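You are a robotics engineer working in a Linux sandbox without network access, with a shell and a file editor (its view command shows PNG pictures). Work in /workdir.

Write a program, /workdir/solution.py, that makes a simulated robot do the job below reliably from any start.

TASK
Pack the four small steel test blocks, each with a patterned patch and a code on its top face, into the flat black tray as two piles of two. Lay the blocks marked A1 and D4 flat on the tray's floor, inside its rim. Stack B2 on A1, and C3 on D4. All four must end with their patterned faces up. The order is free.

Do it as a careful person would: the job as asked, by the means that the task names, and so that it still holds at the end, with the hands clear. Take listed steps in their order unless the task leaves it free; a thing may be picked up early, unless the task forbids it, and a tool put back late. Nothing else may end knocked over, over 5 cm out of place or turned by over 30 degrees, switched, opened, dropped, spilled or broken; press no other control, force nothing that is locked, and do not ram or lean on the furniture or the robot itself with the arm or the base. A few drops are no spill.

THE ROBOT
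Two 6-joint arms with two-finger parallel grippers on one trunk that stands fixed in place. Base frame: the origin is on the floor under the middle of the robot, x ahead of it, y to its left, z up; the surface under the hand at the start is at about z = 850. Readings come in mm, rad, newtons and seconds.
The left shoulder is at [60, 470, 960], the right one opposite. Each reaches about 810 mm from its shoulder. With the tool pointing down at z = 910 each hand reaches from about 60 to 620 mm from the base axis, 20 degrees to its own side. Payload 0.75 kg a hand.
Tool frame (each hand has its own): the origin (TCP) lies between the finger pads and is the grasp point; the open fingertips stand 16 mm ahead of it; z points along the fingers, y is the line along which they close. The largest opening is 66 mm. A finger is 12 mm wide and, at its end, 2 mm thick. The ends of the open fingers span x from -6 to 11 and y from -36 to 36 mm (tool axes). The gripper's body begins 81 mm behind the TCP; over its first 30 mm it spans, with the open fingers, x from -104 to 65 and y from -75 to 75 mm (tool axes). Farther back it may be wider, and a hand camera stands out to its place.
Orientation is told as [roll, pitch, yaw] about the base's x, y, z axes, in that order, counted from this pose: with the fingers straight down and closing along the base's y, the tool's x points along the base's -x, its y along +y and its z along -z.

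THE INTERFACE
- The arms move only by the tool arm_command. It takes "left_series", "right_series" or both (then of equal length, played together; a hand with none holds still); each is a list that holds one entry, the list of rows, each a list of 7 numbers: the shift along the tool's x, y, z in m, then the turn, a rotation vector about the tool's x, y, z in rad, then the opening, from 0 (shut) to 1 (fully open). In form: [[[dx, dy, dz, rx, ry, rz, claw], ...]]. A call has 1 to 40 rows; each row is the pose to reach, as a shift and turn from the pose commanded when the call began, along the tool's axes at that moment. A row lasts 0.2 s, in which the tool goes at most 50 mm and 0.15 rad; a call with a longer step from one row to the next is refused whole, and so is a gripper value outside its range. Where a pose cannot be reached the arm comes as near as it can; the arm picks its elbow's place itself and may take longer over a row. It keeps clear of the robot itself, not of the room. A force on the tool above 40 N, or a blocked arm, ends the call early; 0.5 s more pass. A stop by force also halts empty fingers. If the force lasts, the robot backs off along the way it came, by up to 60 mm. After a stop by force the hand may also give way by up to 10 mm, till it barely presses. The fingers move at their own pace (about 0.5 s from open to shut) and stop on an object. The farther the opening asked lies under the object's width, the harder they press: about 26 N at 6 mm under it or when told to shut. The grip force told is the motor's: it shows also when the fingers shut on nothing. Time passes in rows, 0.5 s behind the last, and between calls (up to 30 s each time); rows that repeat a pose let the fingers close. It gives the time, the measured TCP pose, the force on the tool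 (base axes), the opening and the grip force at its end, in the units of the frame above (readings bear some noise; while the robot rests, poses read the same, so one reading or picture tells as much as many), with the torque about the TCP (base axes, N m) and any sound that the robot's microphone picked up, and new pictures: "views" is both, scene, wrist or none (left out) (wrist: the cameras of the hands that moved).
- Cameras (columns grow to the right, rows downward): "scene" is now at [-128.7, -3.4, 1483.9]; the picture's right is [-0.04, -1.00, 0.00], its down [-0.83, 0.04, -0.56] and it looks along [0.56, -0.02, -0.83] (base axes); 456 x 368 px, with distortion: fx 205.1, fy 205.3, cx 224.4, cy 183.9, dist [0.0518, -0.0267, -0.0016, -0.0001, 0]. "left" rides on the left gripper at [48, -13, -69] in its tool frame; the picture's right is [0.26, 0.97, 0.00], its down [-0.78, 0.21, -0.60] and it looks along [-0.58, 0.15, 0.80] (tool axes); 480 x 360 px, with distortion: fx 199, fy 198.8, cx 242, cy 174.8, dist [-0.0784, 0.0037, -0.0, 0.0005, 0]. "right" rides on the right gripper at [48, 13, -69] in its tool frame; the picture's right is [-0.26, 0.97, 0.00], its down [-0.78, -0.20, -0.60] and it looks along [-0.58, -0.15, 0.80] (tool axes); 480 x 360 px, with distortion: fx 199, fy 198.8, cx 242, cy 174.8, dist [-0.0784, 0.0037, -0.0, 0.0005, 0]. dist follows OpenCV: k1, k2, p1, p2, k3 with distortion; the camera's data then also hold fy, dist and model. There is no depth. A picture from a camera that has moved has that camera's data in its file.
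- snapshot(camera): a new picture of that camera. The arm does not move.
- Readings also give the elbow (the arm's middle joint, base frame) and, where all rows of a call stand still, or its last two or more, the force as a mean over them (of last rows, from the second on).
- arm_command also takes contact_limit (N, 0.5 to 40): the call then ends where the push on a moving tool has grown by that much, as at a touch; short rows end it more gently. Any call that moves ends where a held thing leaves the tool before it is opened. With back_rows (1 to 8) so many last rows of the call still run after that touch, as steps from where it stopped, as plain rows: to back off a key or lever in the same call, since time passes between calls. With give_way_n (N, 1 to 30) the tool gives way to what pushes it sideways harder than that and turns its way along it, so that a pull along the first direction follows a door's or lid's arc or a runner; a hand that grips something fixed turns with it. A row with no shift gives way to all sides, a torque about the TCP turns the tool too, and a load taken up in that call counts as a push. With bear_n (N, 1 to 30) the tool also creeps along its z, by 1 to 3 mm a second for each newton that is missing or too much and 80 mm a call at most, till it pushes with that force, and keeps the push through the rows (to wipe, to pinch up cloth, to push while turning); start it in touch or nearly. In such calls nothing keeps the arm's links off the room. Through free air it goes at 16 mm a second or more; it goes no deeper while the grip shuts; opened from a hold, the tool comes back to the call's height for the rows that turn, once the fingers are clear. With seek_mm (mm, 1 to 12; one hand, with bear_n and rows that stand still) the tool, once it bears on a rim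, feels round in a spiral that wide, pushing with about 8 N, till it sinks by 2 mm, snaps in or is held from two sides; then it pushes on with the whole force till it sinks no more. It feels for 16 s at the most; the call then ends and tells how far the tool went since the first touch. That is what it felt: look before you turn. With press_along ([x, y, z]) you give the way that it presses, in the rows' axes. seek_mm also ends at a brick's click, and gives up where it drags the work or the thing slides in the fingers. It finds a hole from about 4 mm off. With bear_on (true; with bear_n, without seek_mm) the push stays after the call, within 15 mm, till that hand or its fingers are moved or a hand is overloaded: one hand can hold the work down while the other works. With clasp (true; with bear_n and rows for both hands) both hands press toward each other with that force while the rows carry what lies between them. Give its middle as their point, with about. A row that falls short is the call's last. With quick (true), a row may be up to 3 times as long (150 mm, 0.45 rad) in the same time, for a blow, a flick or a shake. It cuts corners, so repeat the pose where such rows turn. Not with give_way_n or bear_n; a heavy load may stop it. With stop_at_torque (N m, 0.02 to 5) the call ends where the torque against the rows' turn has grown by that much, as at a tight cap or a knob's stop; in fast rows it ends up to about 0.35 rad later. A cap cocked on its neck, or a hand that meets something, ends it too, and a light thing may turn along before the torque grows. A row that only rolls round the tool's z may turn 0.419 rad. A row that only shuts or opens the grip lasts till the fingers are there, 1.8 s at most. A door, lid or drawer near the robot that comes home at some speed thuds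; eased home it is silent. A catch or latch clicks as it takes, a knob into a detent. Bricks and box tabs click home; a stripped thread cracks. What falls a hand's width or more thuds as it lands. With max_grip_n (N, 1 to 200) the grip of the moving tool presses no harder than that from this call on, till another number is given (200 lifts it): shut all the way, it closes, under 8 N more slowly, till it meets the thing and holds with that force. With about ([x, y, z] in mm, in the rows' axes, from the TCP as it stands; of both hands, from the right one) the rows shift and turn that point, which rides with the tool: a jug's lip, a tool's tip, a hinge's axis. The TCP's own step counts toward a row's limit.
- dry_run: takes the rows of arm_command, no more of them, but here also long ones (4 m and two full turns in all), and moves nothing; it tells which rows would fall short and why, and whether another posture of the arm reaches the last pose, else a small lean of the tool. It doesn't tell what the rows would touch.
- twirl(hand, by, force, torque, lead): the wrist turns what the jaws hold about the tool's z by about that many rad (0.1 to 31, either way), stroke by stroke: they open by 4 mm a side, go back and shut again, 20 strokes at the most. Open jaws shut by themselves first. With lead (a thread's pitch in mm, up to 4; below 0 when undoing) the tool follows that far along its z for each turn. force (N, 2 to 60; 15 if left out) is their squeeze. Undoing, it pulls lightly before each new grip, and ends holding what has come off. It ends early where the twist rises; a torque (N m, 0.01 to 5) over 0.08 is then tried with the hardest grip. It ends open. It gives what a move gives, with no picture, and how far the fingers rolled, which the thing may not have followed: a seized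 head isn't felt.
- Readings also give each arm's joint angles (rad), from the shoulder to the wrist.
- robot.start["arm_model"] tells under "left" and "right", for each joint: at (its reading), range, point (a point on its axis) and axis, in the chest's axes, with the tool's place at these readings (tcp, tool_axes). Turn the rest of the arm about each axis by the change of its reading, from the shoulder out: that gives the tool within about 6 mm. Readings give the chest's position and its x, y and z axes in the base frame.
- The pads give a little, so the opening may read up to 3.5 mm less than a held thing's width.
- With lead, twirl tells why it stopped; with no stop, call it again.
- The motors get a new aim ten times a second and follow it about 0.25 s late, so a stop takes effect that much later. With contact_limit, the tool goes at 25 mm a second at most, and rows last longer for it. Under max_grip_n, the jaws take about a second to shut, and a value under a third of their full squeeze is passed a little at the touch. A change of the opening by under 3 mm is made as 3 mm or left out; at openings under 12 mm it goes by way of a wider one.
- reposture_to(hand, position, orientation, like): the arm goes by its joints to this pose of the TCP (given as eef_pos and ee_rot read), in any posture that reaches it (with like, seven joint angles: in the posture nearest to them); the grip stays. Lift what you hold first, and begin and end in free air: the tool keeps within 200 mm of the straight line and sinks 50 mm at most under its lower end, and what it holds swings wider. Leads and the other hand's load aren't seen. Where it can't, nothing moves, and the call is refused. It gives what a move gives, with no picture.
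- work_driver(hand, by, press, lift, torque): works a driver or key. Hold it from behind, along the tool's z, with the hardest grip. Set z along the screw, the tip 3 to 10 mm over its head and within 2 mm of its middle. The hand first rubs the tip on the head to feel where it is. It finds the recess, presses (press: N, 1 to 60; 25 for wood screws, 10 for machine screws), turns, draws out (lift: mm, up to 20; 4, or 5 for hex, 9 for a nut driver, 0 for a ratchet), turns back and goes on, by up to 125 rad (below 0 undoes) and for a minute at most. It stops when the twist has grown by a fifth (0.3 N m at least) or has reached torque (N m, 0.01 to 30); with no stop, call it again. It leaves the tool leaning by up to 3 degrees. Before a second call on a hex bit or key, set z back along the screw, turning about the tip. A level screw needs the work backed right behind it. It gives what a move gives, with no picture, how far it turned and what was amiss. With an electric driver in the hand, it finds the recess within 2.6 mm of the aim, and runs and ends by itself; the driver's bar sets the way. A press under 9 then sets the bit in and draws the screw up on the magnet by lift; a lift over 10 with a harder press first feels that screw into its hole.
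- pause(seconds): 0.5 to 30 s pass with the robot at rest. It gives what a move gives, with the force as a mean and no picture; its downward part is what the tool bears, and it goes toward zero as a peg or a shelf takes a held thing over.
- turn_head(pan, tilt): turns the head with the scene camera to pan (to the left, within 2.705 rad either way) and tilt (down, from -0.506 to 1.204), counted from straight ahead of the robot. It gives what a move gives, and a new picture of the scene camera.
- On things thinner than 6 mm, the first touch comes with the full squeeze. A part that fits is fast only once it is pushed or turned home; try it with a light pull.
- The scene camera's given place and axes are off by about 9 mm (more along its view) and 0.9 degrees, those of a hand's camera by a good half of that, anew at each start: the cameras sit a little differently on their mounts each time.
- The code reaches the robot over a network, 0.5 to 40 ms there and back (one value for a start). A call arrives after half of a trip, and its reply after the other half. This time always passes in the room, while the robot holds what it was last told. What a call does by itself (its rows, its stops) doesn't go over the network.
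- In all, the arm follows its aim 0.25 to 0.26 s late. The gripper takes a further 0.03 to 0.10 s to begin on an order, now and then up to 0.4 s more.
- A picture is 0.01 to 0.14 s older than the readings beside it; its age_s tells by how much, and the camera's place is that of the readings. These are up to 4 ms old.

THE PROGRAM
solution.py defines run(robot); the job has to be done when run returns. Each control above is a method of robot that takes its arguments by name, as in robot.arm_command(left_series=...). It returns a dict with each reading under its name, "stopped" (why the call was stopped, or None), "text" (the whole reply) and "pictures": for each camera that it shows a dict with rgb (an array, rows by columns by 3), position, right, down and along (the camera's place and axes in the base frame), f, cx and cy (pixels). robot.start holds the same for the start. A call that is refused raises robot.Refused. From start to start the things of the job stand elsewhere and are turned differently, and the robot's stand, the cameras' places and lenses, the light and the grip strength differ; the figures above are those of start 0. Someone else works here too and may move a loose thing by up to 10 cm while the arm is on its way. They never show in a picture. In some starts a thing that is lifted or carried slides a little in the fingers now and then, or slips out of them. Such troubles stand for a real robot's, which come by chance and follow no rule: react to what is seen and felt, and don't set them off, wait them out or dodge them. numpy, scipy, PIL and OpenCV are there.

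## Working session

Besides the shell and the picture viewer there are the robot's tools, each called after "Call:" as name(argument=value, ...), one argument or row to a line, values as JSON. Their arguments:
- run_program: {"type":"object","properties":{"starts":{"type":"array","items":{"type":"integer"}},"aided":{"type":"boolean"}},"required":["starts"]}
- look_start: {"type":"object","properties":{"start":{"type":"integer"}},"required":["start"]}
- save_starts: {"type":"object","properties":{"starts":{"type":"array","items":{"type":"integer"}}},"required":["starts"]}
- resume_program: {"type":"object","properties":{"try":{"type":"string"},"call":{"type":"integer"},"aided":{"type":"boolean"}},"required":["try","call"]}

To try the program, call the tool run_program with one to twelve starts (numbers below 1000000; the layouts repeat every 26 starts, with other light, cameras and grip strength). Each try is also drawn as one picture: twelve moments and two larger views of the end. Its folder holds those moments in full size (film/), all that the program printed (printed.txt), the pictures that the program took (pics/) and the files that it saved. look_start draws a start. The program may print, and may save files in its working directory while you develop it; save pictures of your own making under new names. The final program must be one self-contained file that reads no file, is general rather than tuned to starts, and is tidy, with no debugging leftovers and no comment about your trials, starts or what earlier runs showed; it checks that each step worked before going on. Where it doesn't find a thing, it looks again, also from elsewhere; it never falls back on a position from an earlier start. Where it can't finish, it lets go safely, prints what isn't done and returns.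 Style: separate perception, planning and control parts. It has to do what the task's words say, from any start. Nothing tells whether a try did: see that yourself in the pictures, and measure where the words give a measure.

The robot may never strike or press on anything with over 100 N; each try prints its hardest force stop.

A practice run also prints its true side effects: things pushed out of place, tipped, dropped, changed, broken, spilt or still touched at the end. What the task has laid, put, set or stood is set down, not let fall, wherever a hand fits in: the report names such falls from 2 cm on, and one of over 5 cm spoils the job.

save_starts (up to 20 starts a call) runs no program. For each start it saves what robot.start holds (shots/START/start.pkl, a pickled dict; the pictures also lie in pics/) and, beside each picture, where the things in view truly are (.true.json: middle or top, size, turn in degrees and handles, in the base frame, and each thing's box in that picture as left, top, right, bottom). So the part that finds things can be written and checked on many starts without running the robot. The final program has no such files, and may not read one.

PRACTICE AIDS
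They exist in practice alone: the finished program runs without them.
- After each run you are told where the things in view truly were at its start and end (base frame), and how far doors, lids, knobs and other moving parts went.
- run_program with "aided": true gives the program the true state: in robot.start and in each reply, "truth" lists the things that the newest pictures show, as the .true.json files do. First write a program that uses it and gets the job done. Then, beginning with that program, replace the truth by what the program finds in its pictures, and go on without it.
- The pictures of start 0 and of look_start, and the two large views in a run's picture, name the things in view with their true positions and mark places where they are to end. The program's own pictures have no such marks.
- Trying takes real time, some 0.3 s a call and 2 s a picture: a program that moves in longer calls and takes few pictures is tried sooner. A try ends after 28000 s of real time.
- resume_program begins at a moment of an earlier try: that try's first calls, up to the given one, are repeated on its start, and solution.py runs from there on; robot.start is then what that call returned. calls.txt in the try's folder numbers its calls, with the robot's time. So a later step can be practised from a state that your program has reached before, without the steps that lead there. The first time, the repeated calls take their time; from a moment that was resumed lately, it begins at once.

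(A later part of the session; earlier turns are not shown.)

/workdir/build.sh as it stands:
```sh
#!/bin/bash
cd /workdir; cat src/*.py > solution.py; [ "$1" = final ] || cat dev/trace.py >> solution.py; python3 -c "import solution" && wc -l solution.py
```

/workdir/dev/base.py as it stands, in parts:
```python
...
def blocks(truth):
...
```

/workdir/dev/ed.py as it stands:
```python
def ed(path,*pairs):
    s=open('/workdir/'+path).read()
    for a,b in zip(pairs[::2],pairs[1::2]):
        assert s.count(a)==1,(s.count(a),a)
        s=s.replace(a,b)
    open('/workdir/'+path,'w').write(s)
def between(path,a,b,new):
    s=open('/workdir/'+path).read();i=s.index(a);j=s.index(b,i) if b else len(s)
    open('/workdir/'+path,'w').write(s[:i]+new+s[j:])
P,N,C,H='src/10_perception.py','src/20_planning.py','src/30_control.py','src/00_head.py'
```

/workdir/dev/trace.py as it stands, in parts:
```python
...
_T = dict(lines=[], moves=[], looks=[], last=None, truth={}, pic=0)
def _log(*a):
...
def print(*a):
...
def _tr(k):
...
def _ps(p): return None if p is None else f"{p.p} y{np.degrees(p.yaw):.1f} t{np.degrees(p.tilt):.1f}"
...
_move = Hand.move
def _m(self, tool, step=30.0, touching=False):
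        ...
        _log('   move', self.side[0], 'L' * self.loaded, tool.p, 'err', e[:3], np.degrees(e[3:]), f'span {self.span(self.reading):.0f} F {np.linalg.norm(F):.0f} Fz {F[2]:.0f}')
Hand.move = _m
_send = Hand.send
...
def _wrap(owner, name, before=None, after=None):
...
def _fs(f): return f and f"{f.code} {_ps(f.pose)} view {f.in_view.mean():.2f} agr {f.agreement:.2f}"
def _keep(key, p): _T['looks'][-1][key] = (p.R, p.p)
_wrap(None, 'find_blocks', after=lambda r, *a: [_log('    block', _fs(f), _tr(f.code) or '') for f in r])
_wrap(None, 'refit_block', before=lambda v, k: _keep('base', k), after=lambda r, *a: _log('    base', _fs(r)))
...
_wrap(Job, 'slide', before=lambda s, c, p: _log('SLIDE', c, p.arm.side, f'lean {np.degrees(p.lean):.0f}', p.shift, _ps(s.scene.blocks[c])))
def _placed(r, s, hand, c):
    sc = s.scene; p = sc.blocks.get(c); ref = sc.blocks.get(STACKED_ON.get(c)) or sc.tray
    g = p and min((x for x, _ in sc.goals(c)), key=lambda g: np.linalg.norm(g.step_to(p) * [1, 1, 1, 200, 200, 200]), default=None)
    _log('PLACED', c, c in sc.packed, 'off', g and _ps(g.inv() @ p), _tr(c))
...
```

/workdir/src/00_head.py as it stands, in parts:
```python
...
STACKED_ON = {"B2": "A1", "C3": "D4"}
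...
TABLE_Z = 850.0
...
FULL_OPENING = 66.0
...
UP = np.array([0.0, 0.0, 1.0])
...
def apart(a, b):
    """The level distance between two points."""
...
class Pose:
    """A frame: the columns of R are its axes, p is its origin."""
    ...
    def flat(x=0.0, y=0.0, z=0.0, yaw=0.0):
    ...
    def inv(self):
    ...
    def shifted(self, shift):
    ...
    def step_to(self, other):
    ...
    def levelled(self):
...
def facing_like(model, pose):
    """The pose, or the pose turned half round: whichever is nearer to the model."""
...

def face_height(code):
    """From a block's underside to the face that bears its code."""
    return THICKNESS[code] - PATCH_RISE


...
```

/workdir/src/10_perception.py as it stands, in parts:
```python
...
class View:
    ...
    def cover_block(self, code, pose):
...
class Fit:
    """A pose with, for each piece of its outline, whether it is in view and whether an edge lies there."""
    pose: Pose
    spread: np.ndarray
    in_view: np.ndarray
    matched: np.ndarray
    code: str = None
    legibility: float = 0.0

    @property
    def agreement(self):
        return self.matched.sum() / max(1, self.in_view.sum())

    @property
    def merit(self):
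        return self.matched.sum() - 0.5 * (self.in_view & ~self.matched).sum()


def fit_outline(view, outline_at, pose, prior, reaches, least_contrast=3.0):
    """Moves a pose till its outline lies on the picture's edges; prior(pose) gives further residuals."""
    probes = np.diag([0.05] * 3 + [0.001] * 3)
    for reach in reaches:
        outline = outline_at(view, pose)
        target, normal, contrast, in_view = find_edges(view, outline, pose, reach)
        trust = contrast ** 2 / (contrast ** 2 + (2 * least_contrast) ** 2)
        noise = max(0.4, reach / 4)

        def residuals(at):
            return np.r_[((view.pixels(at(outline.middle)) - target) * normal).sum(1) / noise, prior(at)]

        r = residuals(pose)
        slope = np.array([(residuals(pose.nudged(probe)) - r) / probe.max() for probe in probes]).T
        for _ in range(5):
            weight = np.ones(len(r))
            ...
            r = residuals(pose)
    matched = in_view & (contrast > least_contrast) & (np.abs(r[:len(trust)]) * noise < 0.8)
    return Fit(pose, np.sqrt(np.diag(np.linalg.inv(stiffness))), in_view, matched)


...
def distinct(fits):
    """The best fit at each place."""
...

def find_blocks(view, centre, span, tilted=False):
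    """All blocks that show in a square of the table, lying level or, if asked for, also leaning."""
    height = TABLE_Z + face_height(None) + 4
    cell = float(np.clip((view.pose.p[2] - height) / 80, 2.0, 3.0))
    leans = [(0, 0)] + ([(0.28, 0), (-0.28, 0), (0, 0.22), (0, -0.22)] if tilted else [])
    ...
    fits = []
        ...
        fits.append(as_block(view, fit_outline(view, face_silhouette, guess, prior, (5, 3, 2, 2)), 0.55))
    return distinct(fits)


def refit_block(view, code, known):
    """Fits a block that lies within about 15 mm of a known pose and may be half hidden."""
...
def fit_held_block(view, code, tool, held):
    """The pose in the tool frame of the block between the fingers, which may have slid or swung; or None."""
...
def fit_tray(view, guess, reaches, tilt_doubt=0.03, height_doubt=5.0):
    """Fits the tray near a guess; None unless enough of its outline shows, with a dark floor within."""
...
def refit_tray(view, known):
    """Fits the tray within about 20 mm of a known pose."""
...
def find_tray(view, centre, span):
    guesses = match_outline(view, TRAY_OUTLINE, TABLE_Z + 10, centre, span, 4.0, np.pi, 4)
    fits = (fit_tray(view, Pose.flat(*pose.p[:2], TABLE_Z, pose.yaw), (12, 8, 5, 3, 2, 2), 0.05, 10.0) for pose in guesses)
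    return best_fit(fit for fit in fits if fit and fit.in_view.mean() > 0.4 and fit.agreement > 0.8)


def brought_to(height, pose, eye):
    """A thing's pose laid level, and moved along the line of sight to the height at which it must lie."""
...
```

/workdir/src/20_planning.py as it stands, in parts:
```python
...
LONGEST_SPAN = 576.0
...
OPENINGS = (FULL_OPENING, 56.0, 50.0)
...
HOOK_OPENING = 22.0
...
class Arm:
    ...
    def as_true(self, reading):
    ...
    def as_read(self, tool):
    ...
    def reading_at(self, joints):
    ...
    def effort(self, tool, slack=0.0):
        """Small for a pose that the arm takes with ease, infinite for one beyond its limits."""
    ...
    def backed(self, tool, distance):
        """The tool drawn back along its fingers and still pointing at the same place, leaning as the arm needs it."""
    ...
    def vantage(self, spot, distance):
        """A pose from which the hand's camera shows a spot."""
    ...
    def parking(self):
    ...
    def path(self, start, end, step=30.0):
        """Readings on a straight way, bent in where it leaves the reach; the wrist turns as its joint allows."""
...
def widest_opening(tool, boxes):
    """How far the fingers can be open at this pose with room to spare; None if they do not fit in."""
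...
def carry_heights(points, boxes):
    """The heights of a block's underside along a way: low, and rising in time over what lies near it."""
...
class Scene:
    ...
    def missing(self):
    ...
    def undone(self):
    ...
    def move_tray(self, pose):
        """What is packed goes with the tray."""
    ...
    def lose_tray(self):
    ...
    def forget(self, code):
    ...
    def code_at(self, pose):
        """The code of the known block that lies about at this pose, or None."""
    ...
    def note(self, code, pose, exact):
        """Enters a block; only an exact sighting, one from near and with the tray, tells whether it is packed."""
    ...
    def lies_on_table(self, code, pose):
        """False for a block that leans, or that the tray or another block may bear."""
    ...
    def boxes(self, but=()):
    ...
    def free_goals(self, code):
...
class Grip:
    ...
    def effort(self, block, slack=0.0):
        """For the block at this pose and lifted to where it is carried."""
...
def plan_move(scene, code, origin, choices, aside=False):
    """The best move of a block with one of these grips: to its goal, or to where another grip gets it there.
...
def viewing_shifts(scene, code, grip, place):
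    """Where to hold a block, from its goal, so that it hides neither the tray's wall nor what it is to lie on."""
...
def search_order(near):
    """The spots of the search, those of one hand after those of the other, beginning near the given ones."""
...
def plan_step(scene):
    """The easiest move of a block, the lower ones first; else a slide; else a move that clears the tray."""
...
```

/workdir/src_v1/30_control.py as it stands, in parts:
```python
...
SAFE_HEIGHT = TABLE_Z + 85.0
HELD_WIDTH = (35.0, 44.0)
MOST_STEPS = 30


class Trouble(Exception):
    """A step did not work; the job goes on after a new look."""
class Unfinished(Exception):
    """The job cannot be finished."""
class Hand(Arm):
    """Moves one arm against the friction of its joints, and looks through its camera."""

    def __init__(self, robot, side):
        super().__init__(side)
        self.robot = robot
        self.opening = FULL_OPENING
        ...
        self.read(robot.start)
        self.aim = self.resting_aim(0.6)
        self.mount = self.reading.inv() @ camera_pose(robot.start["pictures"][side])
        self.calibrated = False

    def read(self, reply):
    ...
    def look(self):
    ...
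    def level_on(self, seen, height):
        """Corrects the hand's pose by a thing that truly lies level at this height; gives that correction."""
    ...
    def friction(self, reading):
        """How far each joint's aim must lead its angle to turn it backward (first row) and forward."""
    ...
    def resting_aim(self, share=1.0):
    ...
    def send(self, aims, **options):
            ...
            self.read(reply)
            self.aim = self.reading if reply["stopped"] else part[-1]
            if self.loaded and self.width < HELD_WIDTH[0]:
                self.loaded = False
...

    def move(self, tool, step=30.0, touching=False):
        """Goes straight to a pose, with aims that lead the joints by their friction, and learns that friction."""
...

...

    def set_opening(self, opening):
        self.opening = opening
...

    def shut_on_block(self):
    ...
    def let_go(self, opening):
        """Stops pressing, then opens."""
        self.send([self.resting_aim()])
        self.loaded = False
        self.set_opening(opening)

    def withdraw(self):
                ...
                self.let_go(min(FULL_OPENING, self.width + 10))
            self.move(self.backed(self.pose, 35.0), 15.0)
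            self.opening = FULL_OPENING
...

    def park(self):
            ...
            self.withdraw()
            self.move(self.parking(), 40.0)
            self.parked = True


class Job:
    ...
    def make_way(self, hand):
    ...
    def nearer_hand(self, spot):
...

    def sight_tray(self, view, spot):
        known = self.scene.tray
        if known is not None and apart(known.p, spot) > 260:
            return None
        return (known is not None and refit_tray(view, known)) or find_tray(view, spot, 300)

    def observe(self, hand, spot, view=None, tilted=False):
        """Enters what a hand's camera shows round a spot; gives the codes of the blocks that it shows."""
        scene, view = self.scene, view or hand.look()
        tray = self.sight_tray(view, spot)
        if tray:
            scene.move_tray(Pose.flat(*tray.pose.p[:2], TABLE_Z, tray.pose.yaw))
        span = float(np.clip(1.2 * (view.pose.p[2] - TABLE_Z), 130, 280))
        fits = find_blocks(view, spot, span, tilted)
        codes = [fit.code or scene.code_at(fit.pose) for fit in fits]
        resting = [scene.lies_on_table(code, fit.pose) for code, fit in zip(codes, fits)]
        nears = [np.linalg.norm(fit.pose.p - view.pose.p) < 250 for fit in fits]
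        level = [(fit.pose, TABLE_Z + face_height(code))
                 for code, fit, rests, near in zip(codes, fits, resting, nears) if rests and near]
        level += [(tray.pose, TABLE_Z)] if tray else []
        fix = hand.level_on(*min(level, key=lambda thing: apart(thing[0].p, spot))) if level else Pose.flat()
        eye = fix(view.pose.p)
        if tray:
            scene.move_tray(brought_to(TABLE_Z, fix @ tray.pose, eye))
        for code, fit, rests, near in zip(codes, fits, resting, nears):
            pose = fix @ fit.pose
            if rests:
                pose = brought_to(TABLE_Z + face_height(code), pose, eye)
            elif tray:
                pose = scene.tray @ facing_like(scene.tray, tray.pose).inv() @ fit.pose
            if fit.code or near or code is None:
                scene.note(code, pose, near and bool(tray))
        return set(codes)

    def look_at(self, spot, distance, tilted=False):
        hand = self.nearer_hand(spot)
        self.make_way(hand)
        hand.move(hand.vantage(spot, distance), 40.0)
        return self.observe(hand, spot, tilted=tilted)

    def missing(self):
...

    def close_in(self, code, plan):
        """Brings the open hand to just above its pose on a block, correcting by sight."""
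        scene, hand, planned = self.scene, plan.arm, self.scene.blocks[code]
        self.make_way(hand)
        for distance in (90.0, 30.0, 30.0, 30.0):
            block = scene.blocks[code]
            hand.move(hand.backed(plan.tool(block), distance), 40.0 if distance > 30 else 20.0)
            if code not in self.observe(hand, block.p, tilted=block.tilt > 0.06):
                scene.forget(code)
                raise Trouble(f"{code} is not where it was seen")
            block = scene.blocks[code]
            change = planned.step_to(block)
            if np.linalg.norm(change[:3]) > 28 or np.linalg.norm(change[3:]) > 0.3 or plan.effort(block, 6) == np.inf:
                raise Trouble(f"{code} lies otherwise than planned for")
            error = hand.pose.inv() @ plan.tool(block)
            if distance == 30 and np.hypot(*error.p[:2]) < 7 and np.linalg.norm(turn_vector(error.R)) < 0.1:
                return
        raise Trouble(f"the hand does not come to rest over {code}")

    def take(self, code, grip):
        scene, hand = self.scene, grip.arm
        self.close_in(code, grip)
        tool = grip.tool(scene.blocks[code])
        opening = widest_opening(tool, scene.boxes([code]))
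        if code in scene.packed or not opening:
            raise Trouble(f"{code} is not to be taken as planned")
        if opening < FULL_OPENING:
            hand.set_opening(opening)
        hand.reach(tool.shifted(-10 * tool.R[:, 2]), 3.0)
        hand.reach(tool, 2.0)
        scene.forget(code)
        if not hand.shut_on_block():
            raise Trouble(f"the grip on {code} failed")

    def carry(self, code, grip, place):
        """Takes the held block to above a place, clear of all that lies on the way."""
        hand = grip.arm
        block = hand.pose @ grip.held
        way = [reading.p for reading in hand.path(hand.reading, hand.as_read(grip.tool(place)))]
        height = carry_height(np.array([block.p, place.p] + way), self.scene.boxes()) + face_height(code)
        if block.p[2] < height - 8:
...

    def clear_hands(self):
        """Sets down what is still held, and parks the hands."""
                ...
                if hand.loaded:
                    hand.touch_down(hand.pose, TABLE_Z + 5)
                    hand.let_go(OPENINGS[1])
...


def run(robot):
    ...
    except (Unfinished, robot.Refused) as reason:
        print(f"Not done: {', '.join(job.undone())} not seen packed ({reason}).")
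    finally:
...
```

```bash
cd /workdir; PYTHONPATH=dev python3 - <<'E'
from ed import *
ed(C,'''        self.aim = self.resting_aim(0.6)
''','''        self.aim, self.goal = self.resting_aim(0.6), self.reading
''','''    """Moves one arm against the friction of its joints, and looks through its camera."""
''','''    """Moves one arm against the friction of its joints, and looks through its camera.

    `goal` is the reading that the last move was to end at, `aim` the pose that the motors were given for it.
    """
''','''            self.aim = self.reading if reply["stopped"] else part[-1]
''','''            self.aim, self.goal = (self.reading, self.reading) if reply["stopped"] else (part[-1], self.goal)
''')
between(C,'    def move(','    def set_opening(','''    def move(self, *tools, step=30.0, onward=False):
        """Goes straight through poses, with aims that lead the joints by their friction, and learns that friction.

        A move `onward` starts from the last goal and corrects nothing, so that it is smooth and keeps a push up.
        """
        ends = [self.goal if onward else self.reading] + [self.as_read(tool) for tool in tools]
        joints = self.joints(ends[0])
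        lead, band = self.joints(self.aim) - joints, self.friction(ends[0])
        beyond = np.array([np.minimum(lead - band[0], 0), np.maximum(lead - band[1], 0)])
        aims, run = [], np.zeros(6)
        for reading in (reading for start, end in zip(ends, ends[1:]) for reading in self.path(start, end, step)):
            change = self.joints(reading) - joints
            run = change + run * (run * change > 0)
            lead = np.clip(lead + 12 * change, *(self.friction(reading) + beyond))
            parts = 1 + int(abs(change[2]) / 0.09) * (self.span(reading) > LONGEST_SPAN - 45)
            aims += [self.reading_at(joints + change * k / parts + lead) for k in range(1, parts + 1)]
            joints = joints + change
        self.goal = ends[-1]
        self.send(aims)
        if not onward:
            error = self.joints(self.aim) - self.joints(self.reading) - self.friction(self.reading)
            self.trim += 0.4 * np.clip(error, -0.015, 0.015) * np.array([run < -0.02, run > 0.02])

    def reach(self, tool, tolerance):
        """Moves till the readings tell that the tool is there."""
        for _ in range(3):
            self.move(tool, step=20.0)
            error = self.pose.step_to(tool)
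            if np.linalg.norm(error[:3]) < tolerance and np.linalg.norm(error[3:]) < 0.03:
                break

    def touch_down(self, deepest):
        """Sinks in small steps till the tool follows no more; False if it gets that deep freely."""
        heights = [self.pose.p[2]]
        while heights[-1] > deepest:
            self.move(self.as_true(self.goal).shifted(-2.5 * UP), onward=True)
            heights.append(self.pose.p[2])
            if len(heights) > 2 and heights[-3] - heights[-1] < 1.8 and self.reading.p[2] > self.goal.p[2] + 3:
                return True
        return False

''')
ed(C,'''        self.send([self.resting_aim()])
''','''        self.goal = self.reading
        self.send([self.resting_aim()])
''',"self.move(self.backed(self.pose, 35.0), 15.0)","self.move(self.backed(self.pose, 35.0), step=15.0)",
"self.move(self.parking(), 40.0)","self.move(self.parking(), step=40.0)")
between(C,'    def sight_tray(','    def close_in(','''    def sight_tray(self, view, spot):
        """The tray in a view of this spot, or None; it is sought anew only where it is missed."""
        scene = self.scene
        distance = apart(scene.tray.p, spot) if scene.tray_found else 0.0
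        if distance > 170:
            return None
        for code in scene.packed:
            view.cover_block(code, scene.blocks[code])
        return (scene.tray and refit_tray(view, scene.tray)) or (find_tray(view, spot, 300) if distance < 110 else None)

    def sight_blocks(self, view, spot, tilted):
        """The blocks round a spot. One whose code is not legible gets that of the known block at its place."""
        scene = self.scene
        borne = [STACKED_ON[code] for code in STACKED_ON if code in scene.packed]
        fits = [refit_block(view, code, pose) for code, pose in scene.blocks.items()
                if code not in borne and apart(pose.p, spot) < 50]
        fits = distinct(fits + find_blocks(view, spot, tilted))
        for fit in fits:
            if fit.code is None and fit.distance < NEAR:
                fit.code = scene.code_at(fit.pose)
            view.cover_block(fit.code, fit.pose)
        return [fit for fit in fits if fit.code or not scene.code_at(fit.pose)]

    def observe(self, hand, spot, view=None, tilted=False):
        """Enters what a hand's camera shows round a spot; gives the codes of the blocks that it shows."""
        scene, view = self.scene, view or hand.look()
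        fits, tray = self.sight_blocks(view, spot, tilted), self.sight_tray(view, spot)
        if tray:
            scene.move_tray(laid_flat(tray.pose))
        resting = [scene.lies_on_table(fit.code, fit.pose) for fit in fits]
        level = [(fit.pose, TABLE_Z + face_height(fit.code)) for fit, rests in zip(fits, resting) if rests and fit.distance < NEAR]
        level += [(tray.pose, TABLE_Z)] if tray else []
        fix = hand.level_on(*min(level, key=lambda thing: apart(thing[0].p, spot))) if level else Pose.flat()
        eye = fix(view.pose.p)
        if tray:
            scene.move_tray(brought_to(TABLE_Z, fix @ tray.pose, eye))
        for fit, rests in zip(fits, resting):
            pose = fix @ fit.pose
            if rests:
                pose = brought_to(TABLE_Z + face_height(fit.code), pose, eye)
            elif tray:
                pose = scene.tray @ facing_like(scene.tray, tray.pose).inv() @ fit.pose
            scene.note(fit.code, pose, bool(tray) and fit.distance < NEAR)
        if scene.tray_found and not tray and apart(scene.tray.p, spot) < 60:
            scene.lose_tray()
        return {fit.code for fit in fits}

    def look_at(self, spot, distance, tilted=False):
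        hand = self.nearer_hand(spot)
        self.make_way(hand)
        hand.move(hand.vantage(spot, distance), step=40.0)
        return self.observe(hand, spot, tilted=tilted)

    def search(self):
        """Looks where missing things were last seen, then all over the table, till all are found."""
        scene = self.scene
        spots = [scene.last_seen[name] + shift for name in scene.missing() if name in scene.last_seen
                 for shift in ([0, 0, 0], [-70, 0, 0], [70, 0, 0])]
        spots = [(spot, 150.0) for spot in spots] + [(spot, 190.0) for spot in search_order(spots)]
        spots += [(spot + [-55, -100, 0], 140.0) for spot in search_order([])]
        for spot, distance in spots:
            tilted = any(code in scene.last_seen for code in scene.missing())
            for pose in list(scene.unread):
                if scene.missing() and any(pose is other for other in scene.unread):
                    self.look_at(pose.p, 90.0, tilted)
                    scene.unread = [other for other in scene.unread if apart(other.p, pose.p) > 28]
            if scene.missing():
                self.look_at(spot, distance, tilted)
        scene.unread = []
        if scene.missing():
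            raise Unfinished("not found: " + ", ".join(scene.missing()))

''')
between(C,'    def close_in(','    def clear_hands(','''    def close_in(self, code, plan):
        """Brings the open hand to just above its pose on a block, correcting by sight."""
        scene, hand, planned = self.scene, plan.arm, self.scene.blocks[code]
        self.make_way(hand)
        for distance in (90.0, 30.0, 30.0, 30.0):
            block = scene.blocks[code]
            hand.move(hand.backed(plan.tool(block), distance), step=40.0 if distance > 30 else 20.0)
            if code not in self.observe(hand, block.p, tilted=block.tilt > 0.06):
                scene.forget(code)
                raise Trouble(f"{code} is not where it was seen")
            block = scene.blocks[code]
            change = planned.step_to(block)
            if (code in scene.packed or np.linalg.norm(change[:3]) > 28 or np.linalg.norm(change[3:]) > 0.3
                    or plan.effort(block, 6) == np.inf):
                raise Trouble(f"{code} lies otherwise than planned for")
            error = hand.pose.step_to(hand.backed(plan.tool(block), 30.0))
            if np.linalg.norm(error[:3]) < 9 and np.linalg.norm(error[3:]) < 0.1:
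                return
        raise Trouble(f"the hand does not come to rest over {code}")

    def take(self, code, grip):
        scene, hand = self.scene, grip.arm
        self.close_in(code, grip)
        tool = grip.tool(scene.blocks[code])
        opening = widest_opening(tool, scene.boxes([code]))
        if not opening:
            raise Trouble(f"the fingers have no room beside {code}")
        if opening < FULL_OPENING:
            hand.set_opening(opening)
        hand.reach(tool.shifted(-10 * tool.R[:, 2]), 3.0)
        hand.reach(tool, 2.0)
        scene.forget(code)
        if not hand.shut_on_block():
            raise Trouble(f"the grip on {code} failed")

    def carry(self, code, grip, place):
        """Takes the held block to above a place, clear of all that lies on the way."""
        hand = grip.arm
        readings = hand.path(hand.reading, hand.as_read(grip.tool(place)), 26.0)
        way = [hand.as_true(reading) @ grip.held for reading in [hand.reading] + readings]
        heights = carry_heights(np.array([block.p for block in way]), self.scene.boxes()) + face_height(code)
        tools = [grip.tool(Pose.flat(*block.p[:2], height, block.yaw)) for block, height in zip(way, heights)]
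        if way[0].p[2] < heights[0] - 8:
            hand.move(tools[0], step=15.0)
        hand.move(*tools[1:])

    def look_past_load(self, code, grip):
        """A view with the held block masked; the grip is corrected by where that block is seen."""
        hand = grip.arm
        view = hand.look()
        grip.held = fit_held_block(view, code, hand.pose, grip.held) or grip.held
        view.cover_block(code, hand.pose @ grip.held)
        return view

    def sight_goal(self, code, grip, view):
        """Places the tray and its contents anew, by the lower block if there is one; False if they do not show."""
        scene, hand, base = self.scene, grip.arm, STACKED_ON.get(code)
        under = base and refit_block(view, base, scene.blocks[base])
        tray = self.sight_tray(view, hand.pose.p)
        if under:
            known = scene.blocks[base].levelled()
            fix = hand.level_on(under.pose, known.p[2])
            seen = (fix @ under.pose).levelled()
            scene.move_tray(seen @ known.inv() @ scene.tray)
            if tray and apart(scene.tray.p, fix(tray.pose.p)) > 9:
                scene.move_tray(laid_flat(fix @ tray.pose))
                scene.note(base, seen, True)
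        elif tray:
            scene.move_tray(laid_flat(hand.level_on(tray.pose, TABLE_Z) @ tray.pose))
        return bool(under if base else tray)

    def line_up(self, code, grip, place):
        """Carries a block to beside its goal, from where the camera sees that; gives the goal as it is seen."""
        scene, hand, misses = self.scene, grip.arm, 0
        for _ in range(5):
            shifts = [shift for shift in viewing_shifts(scene, code, grip, place) if grip.effort(place.shifted(shift), 6) < np.inf]
            shift = shifts[misses % len(shifts)] if shifts else 0.0
            self.carry(code, grip, place.shifted(shift))
            sighted = self.sight_goal(code, grip, self.look_past_load(code, grip))
            goals = [goal for goal, _ in scene.free_goals(code)]
            place = min(goals, key=lambda goal: np.linalg.norm(goal.step_to(place) * [1, 1, 1, 200, 200, 200]), default=None)
            if place is None or grip.effort(place, 6) == np.inf:
                raise Trouble(f"the goal of {code} is not free or beyond reach")
            if sighted and apart((hand.pose @ grip.held).p, place.p + shift) < 14:
                return place
            misses += not sighted
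        scene.lose_tray()
        scene.forget(STACKED_ON.get(code))
        raise Trouble(f"the goal of {code} does not show")

    def set_down(self, code, grip, place, doubt):
        """Lowers the held block till it is borne and lets go; `doubt` is how far the height may be off."""
        hand, tool = grip.arm, grip.tool(place)
        hand.reach(tool.shifted(UP * (doubt + 15)), 3.0)
        hand.move(tool.shifted(UP * doubt), step=10.0)
        if not hand.touch_down(tool.p[2] - doubt - 3) or hand.pose.p[2] > tool.p[2] + doubt:
            raise Trouble(f"{code} was not borne at the expected height")
        self.scene.blocks[code] = place
        hand.let_go(min(60.0, widest_opening(tool, self.scene.boxes([code, STACKED_ON.get(code)])) or OPENINGS[-1]))

    def deliver(self, move):
        """Puts the held block at its place or, where that fails again and again, aside."""
        scene, code, grip, hand = self.scene, move.code, replace(move.grip), move.grip.arm
        for attempt in range(6):
            try:
                if move.final:
                    return self.set_down(code, grip, self.line_up(code, grip, move.place), 5.0)
                self.carry(code, grip, move.place)
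                self.look_past_load(code, grip)
                return self.set_down(code, grip, move.place, 12.0)
            except Trouble as trouble:
                scene.last_seen[code] = laid_flat(hand.pose).p
                if not hand.loaded:
                    raise
                print(trouble)
            scene.failures.append((hand, grip.tool(move.place)))
            move = plan_move(scene, code, hand.pose, [grip], aside=attempt > 1 or not scene.tray_found) or plan_move(
                scene, code, hand.pose, [grip], aside=True) or move
        raise Unfinished(f"no place found for {code}")

    def check_place(self, hand, code):
        """Draws the hand back and looks how the block has come to lie."""
        spot, tool = self.scene.blocks[code].p, hand.pose
        hand.move(hand.backed(tool, 35.0), step=15.0)
        hand.opening = FULL_OPENING
        hand.move(hand.backed(tool, 110.0))
        if code not in self.observe(hand, spot):
            self.scene.forget(code)

    def slide(self, slide):
        scene, code, hand = self.scene, slide.code, slide.arm
        self.close_in(code, slide)
        block = scene.blocks[code]
        tools = [slide.tool(block, drawn) for drawn in np.arange(0, slide.length + 1, 10.0)]
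        hand.set_opening(HOOK_OPENING)
        hand.reach(tools[0].shifted(UP * 10), 3.0)
        scene.forget(code)
        scene.last_seen[code] = block.p - slide.ahead * slide.length
        hand.move(tools[0], step=10.0)
        hand.move(*(tool.shifted(-UP * slide.depth) for tool in tools), step=12.0, onward=True)
        hand.move(tools[-1].shifted(UP * 15 + slide.ahead * 6 * slide.hooked), step=10.0, onward=True)

    def advance(self):
        """Makes one move or slide; a way of taking a block that fails is avoided from then on."""
        scene, plan = self.scene, plan_step(self.scene)
        if plan is None:
            raise Unfinished("no way found to take the next block")
        means = plan if isinstance(plan, Slide) else plan.grip
        tool = means.tool(scene.blocks[plan.code])
        try:
            if means is plan:
                return self.slide(plan)
            self.take(plan.code, means)
        except Trouble:
            scene.failures.append((means.arm, tool))
            raise
        self.deliver(plan)
        return self.check_place(means.arm, plan.code)

    def confirm(self):
        """A last look at both piles."""
        scene = self.scene
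        seen = self.look_at(scene.tray.p + UP * 30, 110.0)
        for code in STACKED_ON:
            if code not in seen and code not in self.look_at(scene.blocks[code].p, 90.0):
                scene.forget(code)
        return not scene.undone() and scene.tray_found

    def pack(self):
        for hand in self.hands:
            self.observe(hand, hand.pose.p + [100, 0, 0], hand.view(self.robot.start["pictures"][hand.side]))
        for _ in range(MOST_STEPS):
            try:
                self.search()
                if self.scene.undone():
                    self.advance()
                elif self.confirm():
                    return
            except Trouble as trouble:
                print(trouble)
        raise Unfinished("too many steps failed")

''')
ed(C,"hand.touch_down(hand.pose, TABLE_Z + 5)","hand.touch_down(TABLE_Z)","job.undone()","job.scene.undone()")
ed(C,"HELD_WIDTH = (35.0, 44.0)\n","HELD_WIDTH = (35.0, 44.0)\n# From farther away a block's height and tilt are not seen well.\nNEAR = 250.0\n")
ed(P,'''def find_blocks(view, centre, span, tilted=False):
    """All blocks that show in a square of the table, lying level or, if asked for, also leaning."""
    height = TABLE_Z + face_height(None) + 4
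''','''def find_blocks(view, centre, tilted=False):
    """Fits of the blocks that show round a spot of the table, lying level or, if asked for, also leaning."""
    height = TABLE_Z + face_height(None) + 4
    span = float(np.clip(1.2 * (view.pose.p[2] - TABLE_Z), 130, 280))
''',"    return distinct(fits)\n","    return fits\n",
'''    pose: Pose
    spread: np.ndarray
''','''    pose: Pose
    distance: float
''',"return Fit(pose, np.sqrt(np.diag(np.linalg.inv(stiffness))), in_view, matched)","return Fit(pose, np.linalg.norm(pose.p - view.pose.p), in_view, matched)",
"fit_tray(view, Pose.flat(*pose.p[:2], TABLE_Z, pose.yaw), (12","fit_tray(view, laid_flat(pose), (12")
ed(H,'''def face_height(code):''','''def laid_flat(pose):
    return Pose.flat(*pose.p[:2], TABLE_Z, pose.yaw)


def face_height(code):''')
# tracing
s=open('dev/trace.py').read()
a=s.index("def _m(");b=s.index("Hand.move = _m")
s=s[:a]+'''def _m(self, *tools, step=30.0, onward=False):
    before = self.reading; trim = self.trim.copy(); tool = tools[-1]
    try: _move(self, *tools, step=step, onward=onward)
    finally:
        e = tool.step_to(self.pose); F = np.array(_T['last'][self.side + '_force'])
        _T['moves'].append((self.side, self.loaded, onward, trim, *[(x.R, x.p) for x in (before, self.as_read(tool), self.aim, self.reading)]))
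        _log('   move', self.side[0], 'L' * self.loaded + 'o' * onward, tool.p, 'err', e[:3], np.degrees(e[3:]), f'span {self.span(self.reading):.0f} F {np.linalg.norm(F):.0f} Fz {F[2]:.0f}')
'''+s[b:]
a=s.index("_wrap(None, 'find_blocks'");b=s.index("def _placed")
s=s[:a]+'''_wrap(Job, 'sight_blocks', before=lambda s, v, spot, t: _T['looks'][-1].update(spot=spot, tilted=t, known={k: (p.R, p.p) for k, p in s.scene.blocks.items()}), after=lambda r, *a: [_log('    block', _fs(f), 'r' * (f.legibility > .75), _tr(f.code) or '') for f in r])
_wrap(None, 'refit_block', before=lambda v, c, k: 'held' in _T['looks'][-1] and _keep('base', k), after=lambda r, v, c, k: (not r or 'held' in _T['looks'][-1]) and _log('    refit', c, _fs(r), _tr(c)))
_wrap(None, 'fit_held_block', before=lambda v, c, t, h: _keep('held', h), after=lambda r, v, c, t, h: _log('    held', *((h.step_to(r)[:3], np.degrees(h.step_to(r)[3:])) if r else [None])))
_wrap(Job, 'sight_tray', before=lambda s, *a: s.scene.tray and _keep('tray', s.scene.tray), after=lambda r, *a: r and _log('    tray', _fs(r), _tr('tray') or ''))
_wrap(Job, 'take', before=lambda s, c, g: _log('TAKE', c, g.arm.side, f'lean {np.degrees(g.held.tilt):.0f}', _ps(s.scene.blocks[c])), after=lambda r, s, c, g: _log('  taken', g.arm.pose.p, g.arm.width, _T['last'][g.arm.side + '_grasp_force'], _tr(c)))
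_wrap(Job, 'line_up', before=lambda s, c, g, p: _log('LINEUP', c, _ps(p)))
_wrap(Job, 'set_down', before=lambda s, c, g, p, d: _log('SET', c, 'final' if d < 8 else 'relay', _ps(p), 'tool', g.tool(p).p))
_wrap(Hand, 'let_go', before=lambda h, o: _log('  letgo at', h.pose.p))
_wrap(Job, 'slide', before=lambda s, p: _log('SLIDE', p.code, p.arm.side, 'hook' if p.hooked else 'press', f'lean {np.degrees(p.tool(s.scene.blocks[p.code]).tilt):.0f}', -p.length * p.ahead, _ps(s.scene.blocks[p.code])))
'''+s[b:]
open('dev/trace.py','w').write(s)
E
./build.sh
```

```text
1585 solution.py
```

Call:
run_program(
  starts=[18,1],
  aided=true,
)

```text
start 18: the program ran to its end; ended at 242 s after 148 calls; force stops 0; side effects: none; picture: runs/013_start18/film.png
truly, at the start (base frame, mm): clad test coupon middle [383.0, 142.0, 857.0], turned 140.0 degrees; nozzle tray top [413.0, 10.0, 853.0], turned 6.0 degrees; clad test coupon middle [328.0, -135.0, 858.0], turned 132.0 degrees; clad test coupon middle [490.0, 150.0, 858.0], turned 171.0 degrees; clad test coupon middle [593.0, -37.0, 857.0], turned -80.0 degrees; nozzle tray middle [413.0, 10.0, 857.0], turned 8.0 degrees; black strap clamp middle [656.0, 160.0, 871.0], turned -86.0 degrees
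truly, at the end (base frame, mm): clad test coupon middle [374.0, 3.0, 861.0], turned 98.0 degrees; nozzle tray top [413.0, 10.0, 853.0], turned 7.0 degrees; clad test coupon middle [452.0, 15.0, 862.0], turned 99.0 degrees; clad test coupon middle [373.0, 0.0, 876.0], turned 98.0 degrees; clad test coupon middle [453.0, 15.0, 878.0], turned 99.0 degrees; safety goggles middle [560.0, 570.0, 887.0], turned -80.0 degrees; wire brush middle [670.0, 500.0, 870.0], turned -87.0 degrees
182s the goal of C3 is not free or beyond reach
237s Done: B2 lies on A1 and C3 on D4, in the tray.

start 1: the program ran to its end; ended at 476 s after 280 calls; force stops 1, the hardest at 40 N; side effects: goggles on the floor; goggles was pushed out of place; goggles was dropped, not set down; picture: runs/013_start1/film.png
truly, at the start (base frame, mm): clad test coupon middle [396.0, 10.0, 857.0], turned 120.0 degrees; nozzle tray top [372.0, -262.0, 853.0], turned -8.0 degrees; clad test coupon middle [303.0, -429.0, 858.0], turned 51.0 degrees; clad test coupon middle [677.0, -164.0, 858.0], turned 151.0 degrees; clad test coupon middle [612.0, -441.0, 857.0], turned -106.0 degrees; safety goggles middle [560.0, 420.0, 887.0], turned -80.0 degrees; nozzle tray middle [372.0, -262.0, 857.0], turned -6.0 degrees; wire brush middle [670.0, 350.0, 870.0], turned -87.0 degrees; gauge lifting lever middle [758.0, 368.0, 1031.0], turned to 60.0 degrees (shut 0.0, open 60.0); gauge plunger middle [776.0, 410.0, 960.0], slid to 35.1 (shut 0.0, open 40.0); thickness gauge middle [800.0, 410.0, 960.0], turned -90.0 degrees
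truly, at the end (base frame, mm): clad test coupon middle [342.0, -252.0, 861.0], turned 84.0 degrees; nozzle tray top [378.0, -262.0, 853.0], turned -8.0 degrees; clad test coupon middle [417.0, -266.0, 862.0], turned 84.0 degrees; clad test coupon middle [342.0, -248.0, 876.0], turned -95.0 degrees; clad test coupon middle [418.0, -264.0, 878.0], turned -96.0 degrees; nozzle tray middle [378.0, -262.0, 857.0], turned -6.0 degrees; wire brush middle [671.0, 353.0, 870.0], turned -90.0 degrees
truly, parts that move: gauge lifting lever turns from 0 (shut) to 60 (open) degrees: 60 at the start, 60 to 60 on the way, 60 at the end; gauge plunger slides from 0 (shut) to 40 (open) mm: 35.1 at the start, 35.1 to 35.1 on the way, 35.1 at the end; degreaser bottle trigger turns from 0 (shut) to 20 (open) degrees: -0 at the start, -0 to -0 on the way, -0 at the end
64s the goal of A1 does not show
139s the goal of A1 does not show
250s stopped in row 1 (right hand): the force on the tool passed its limit at 40 N (the readings are from after the stop); the commanded pose is now the measured one
372s the grip on C3 failed
472s Done: B2 lies on A1 and C3 on D4, in the tray.
```

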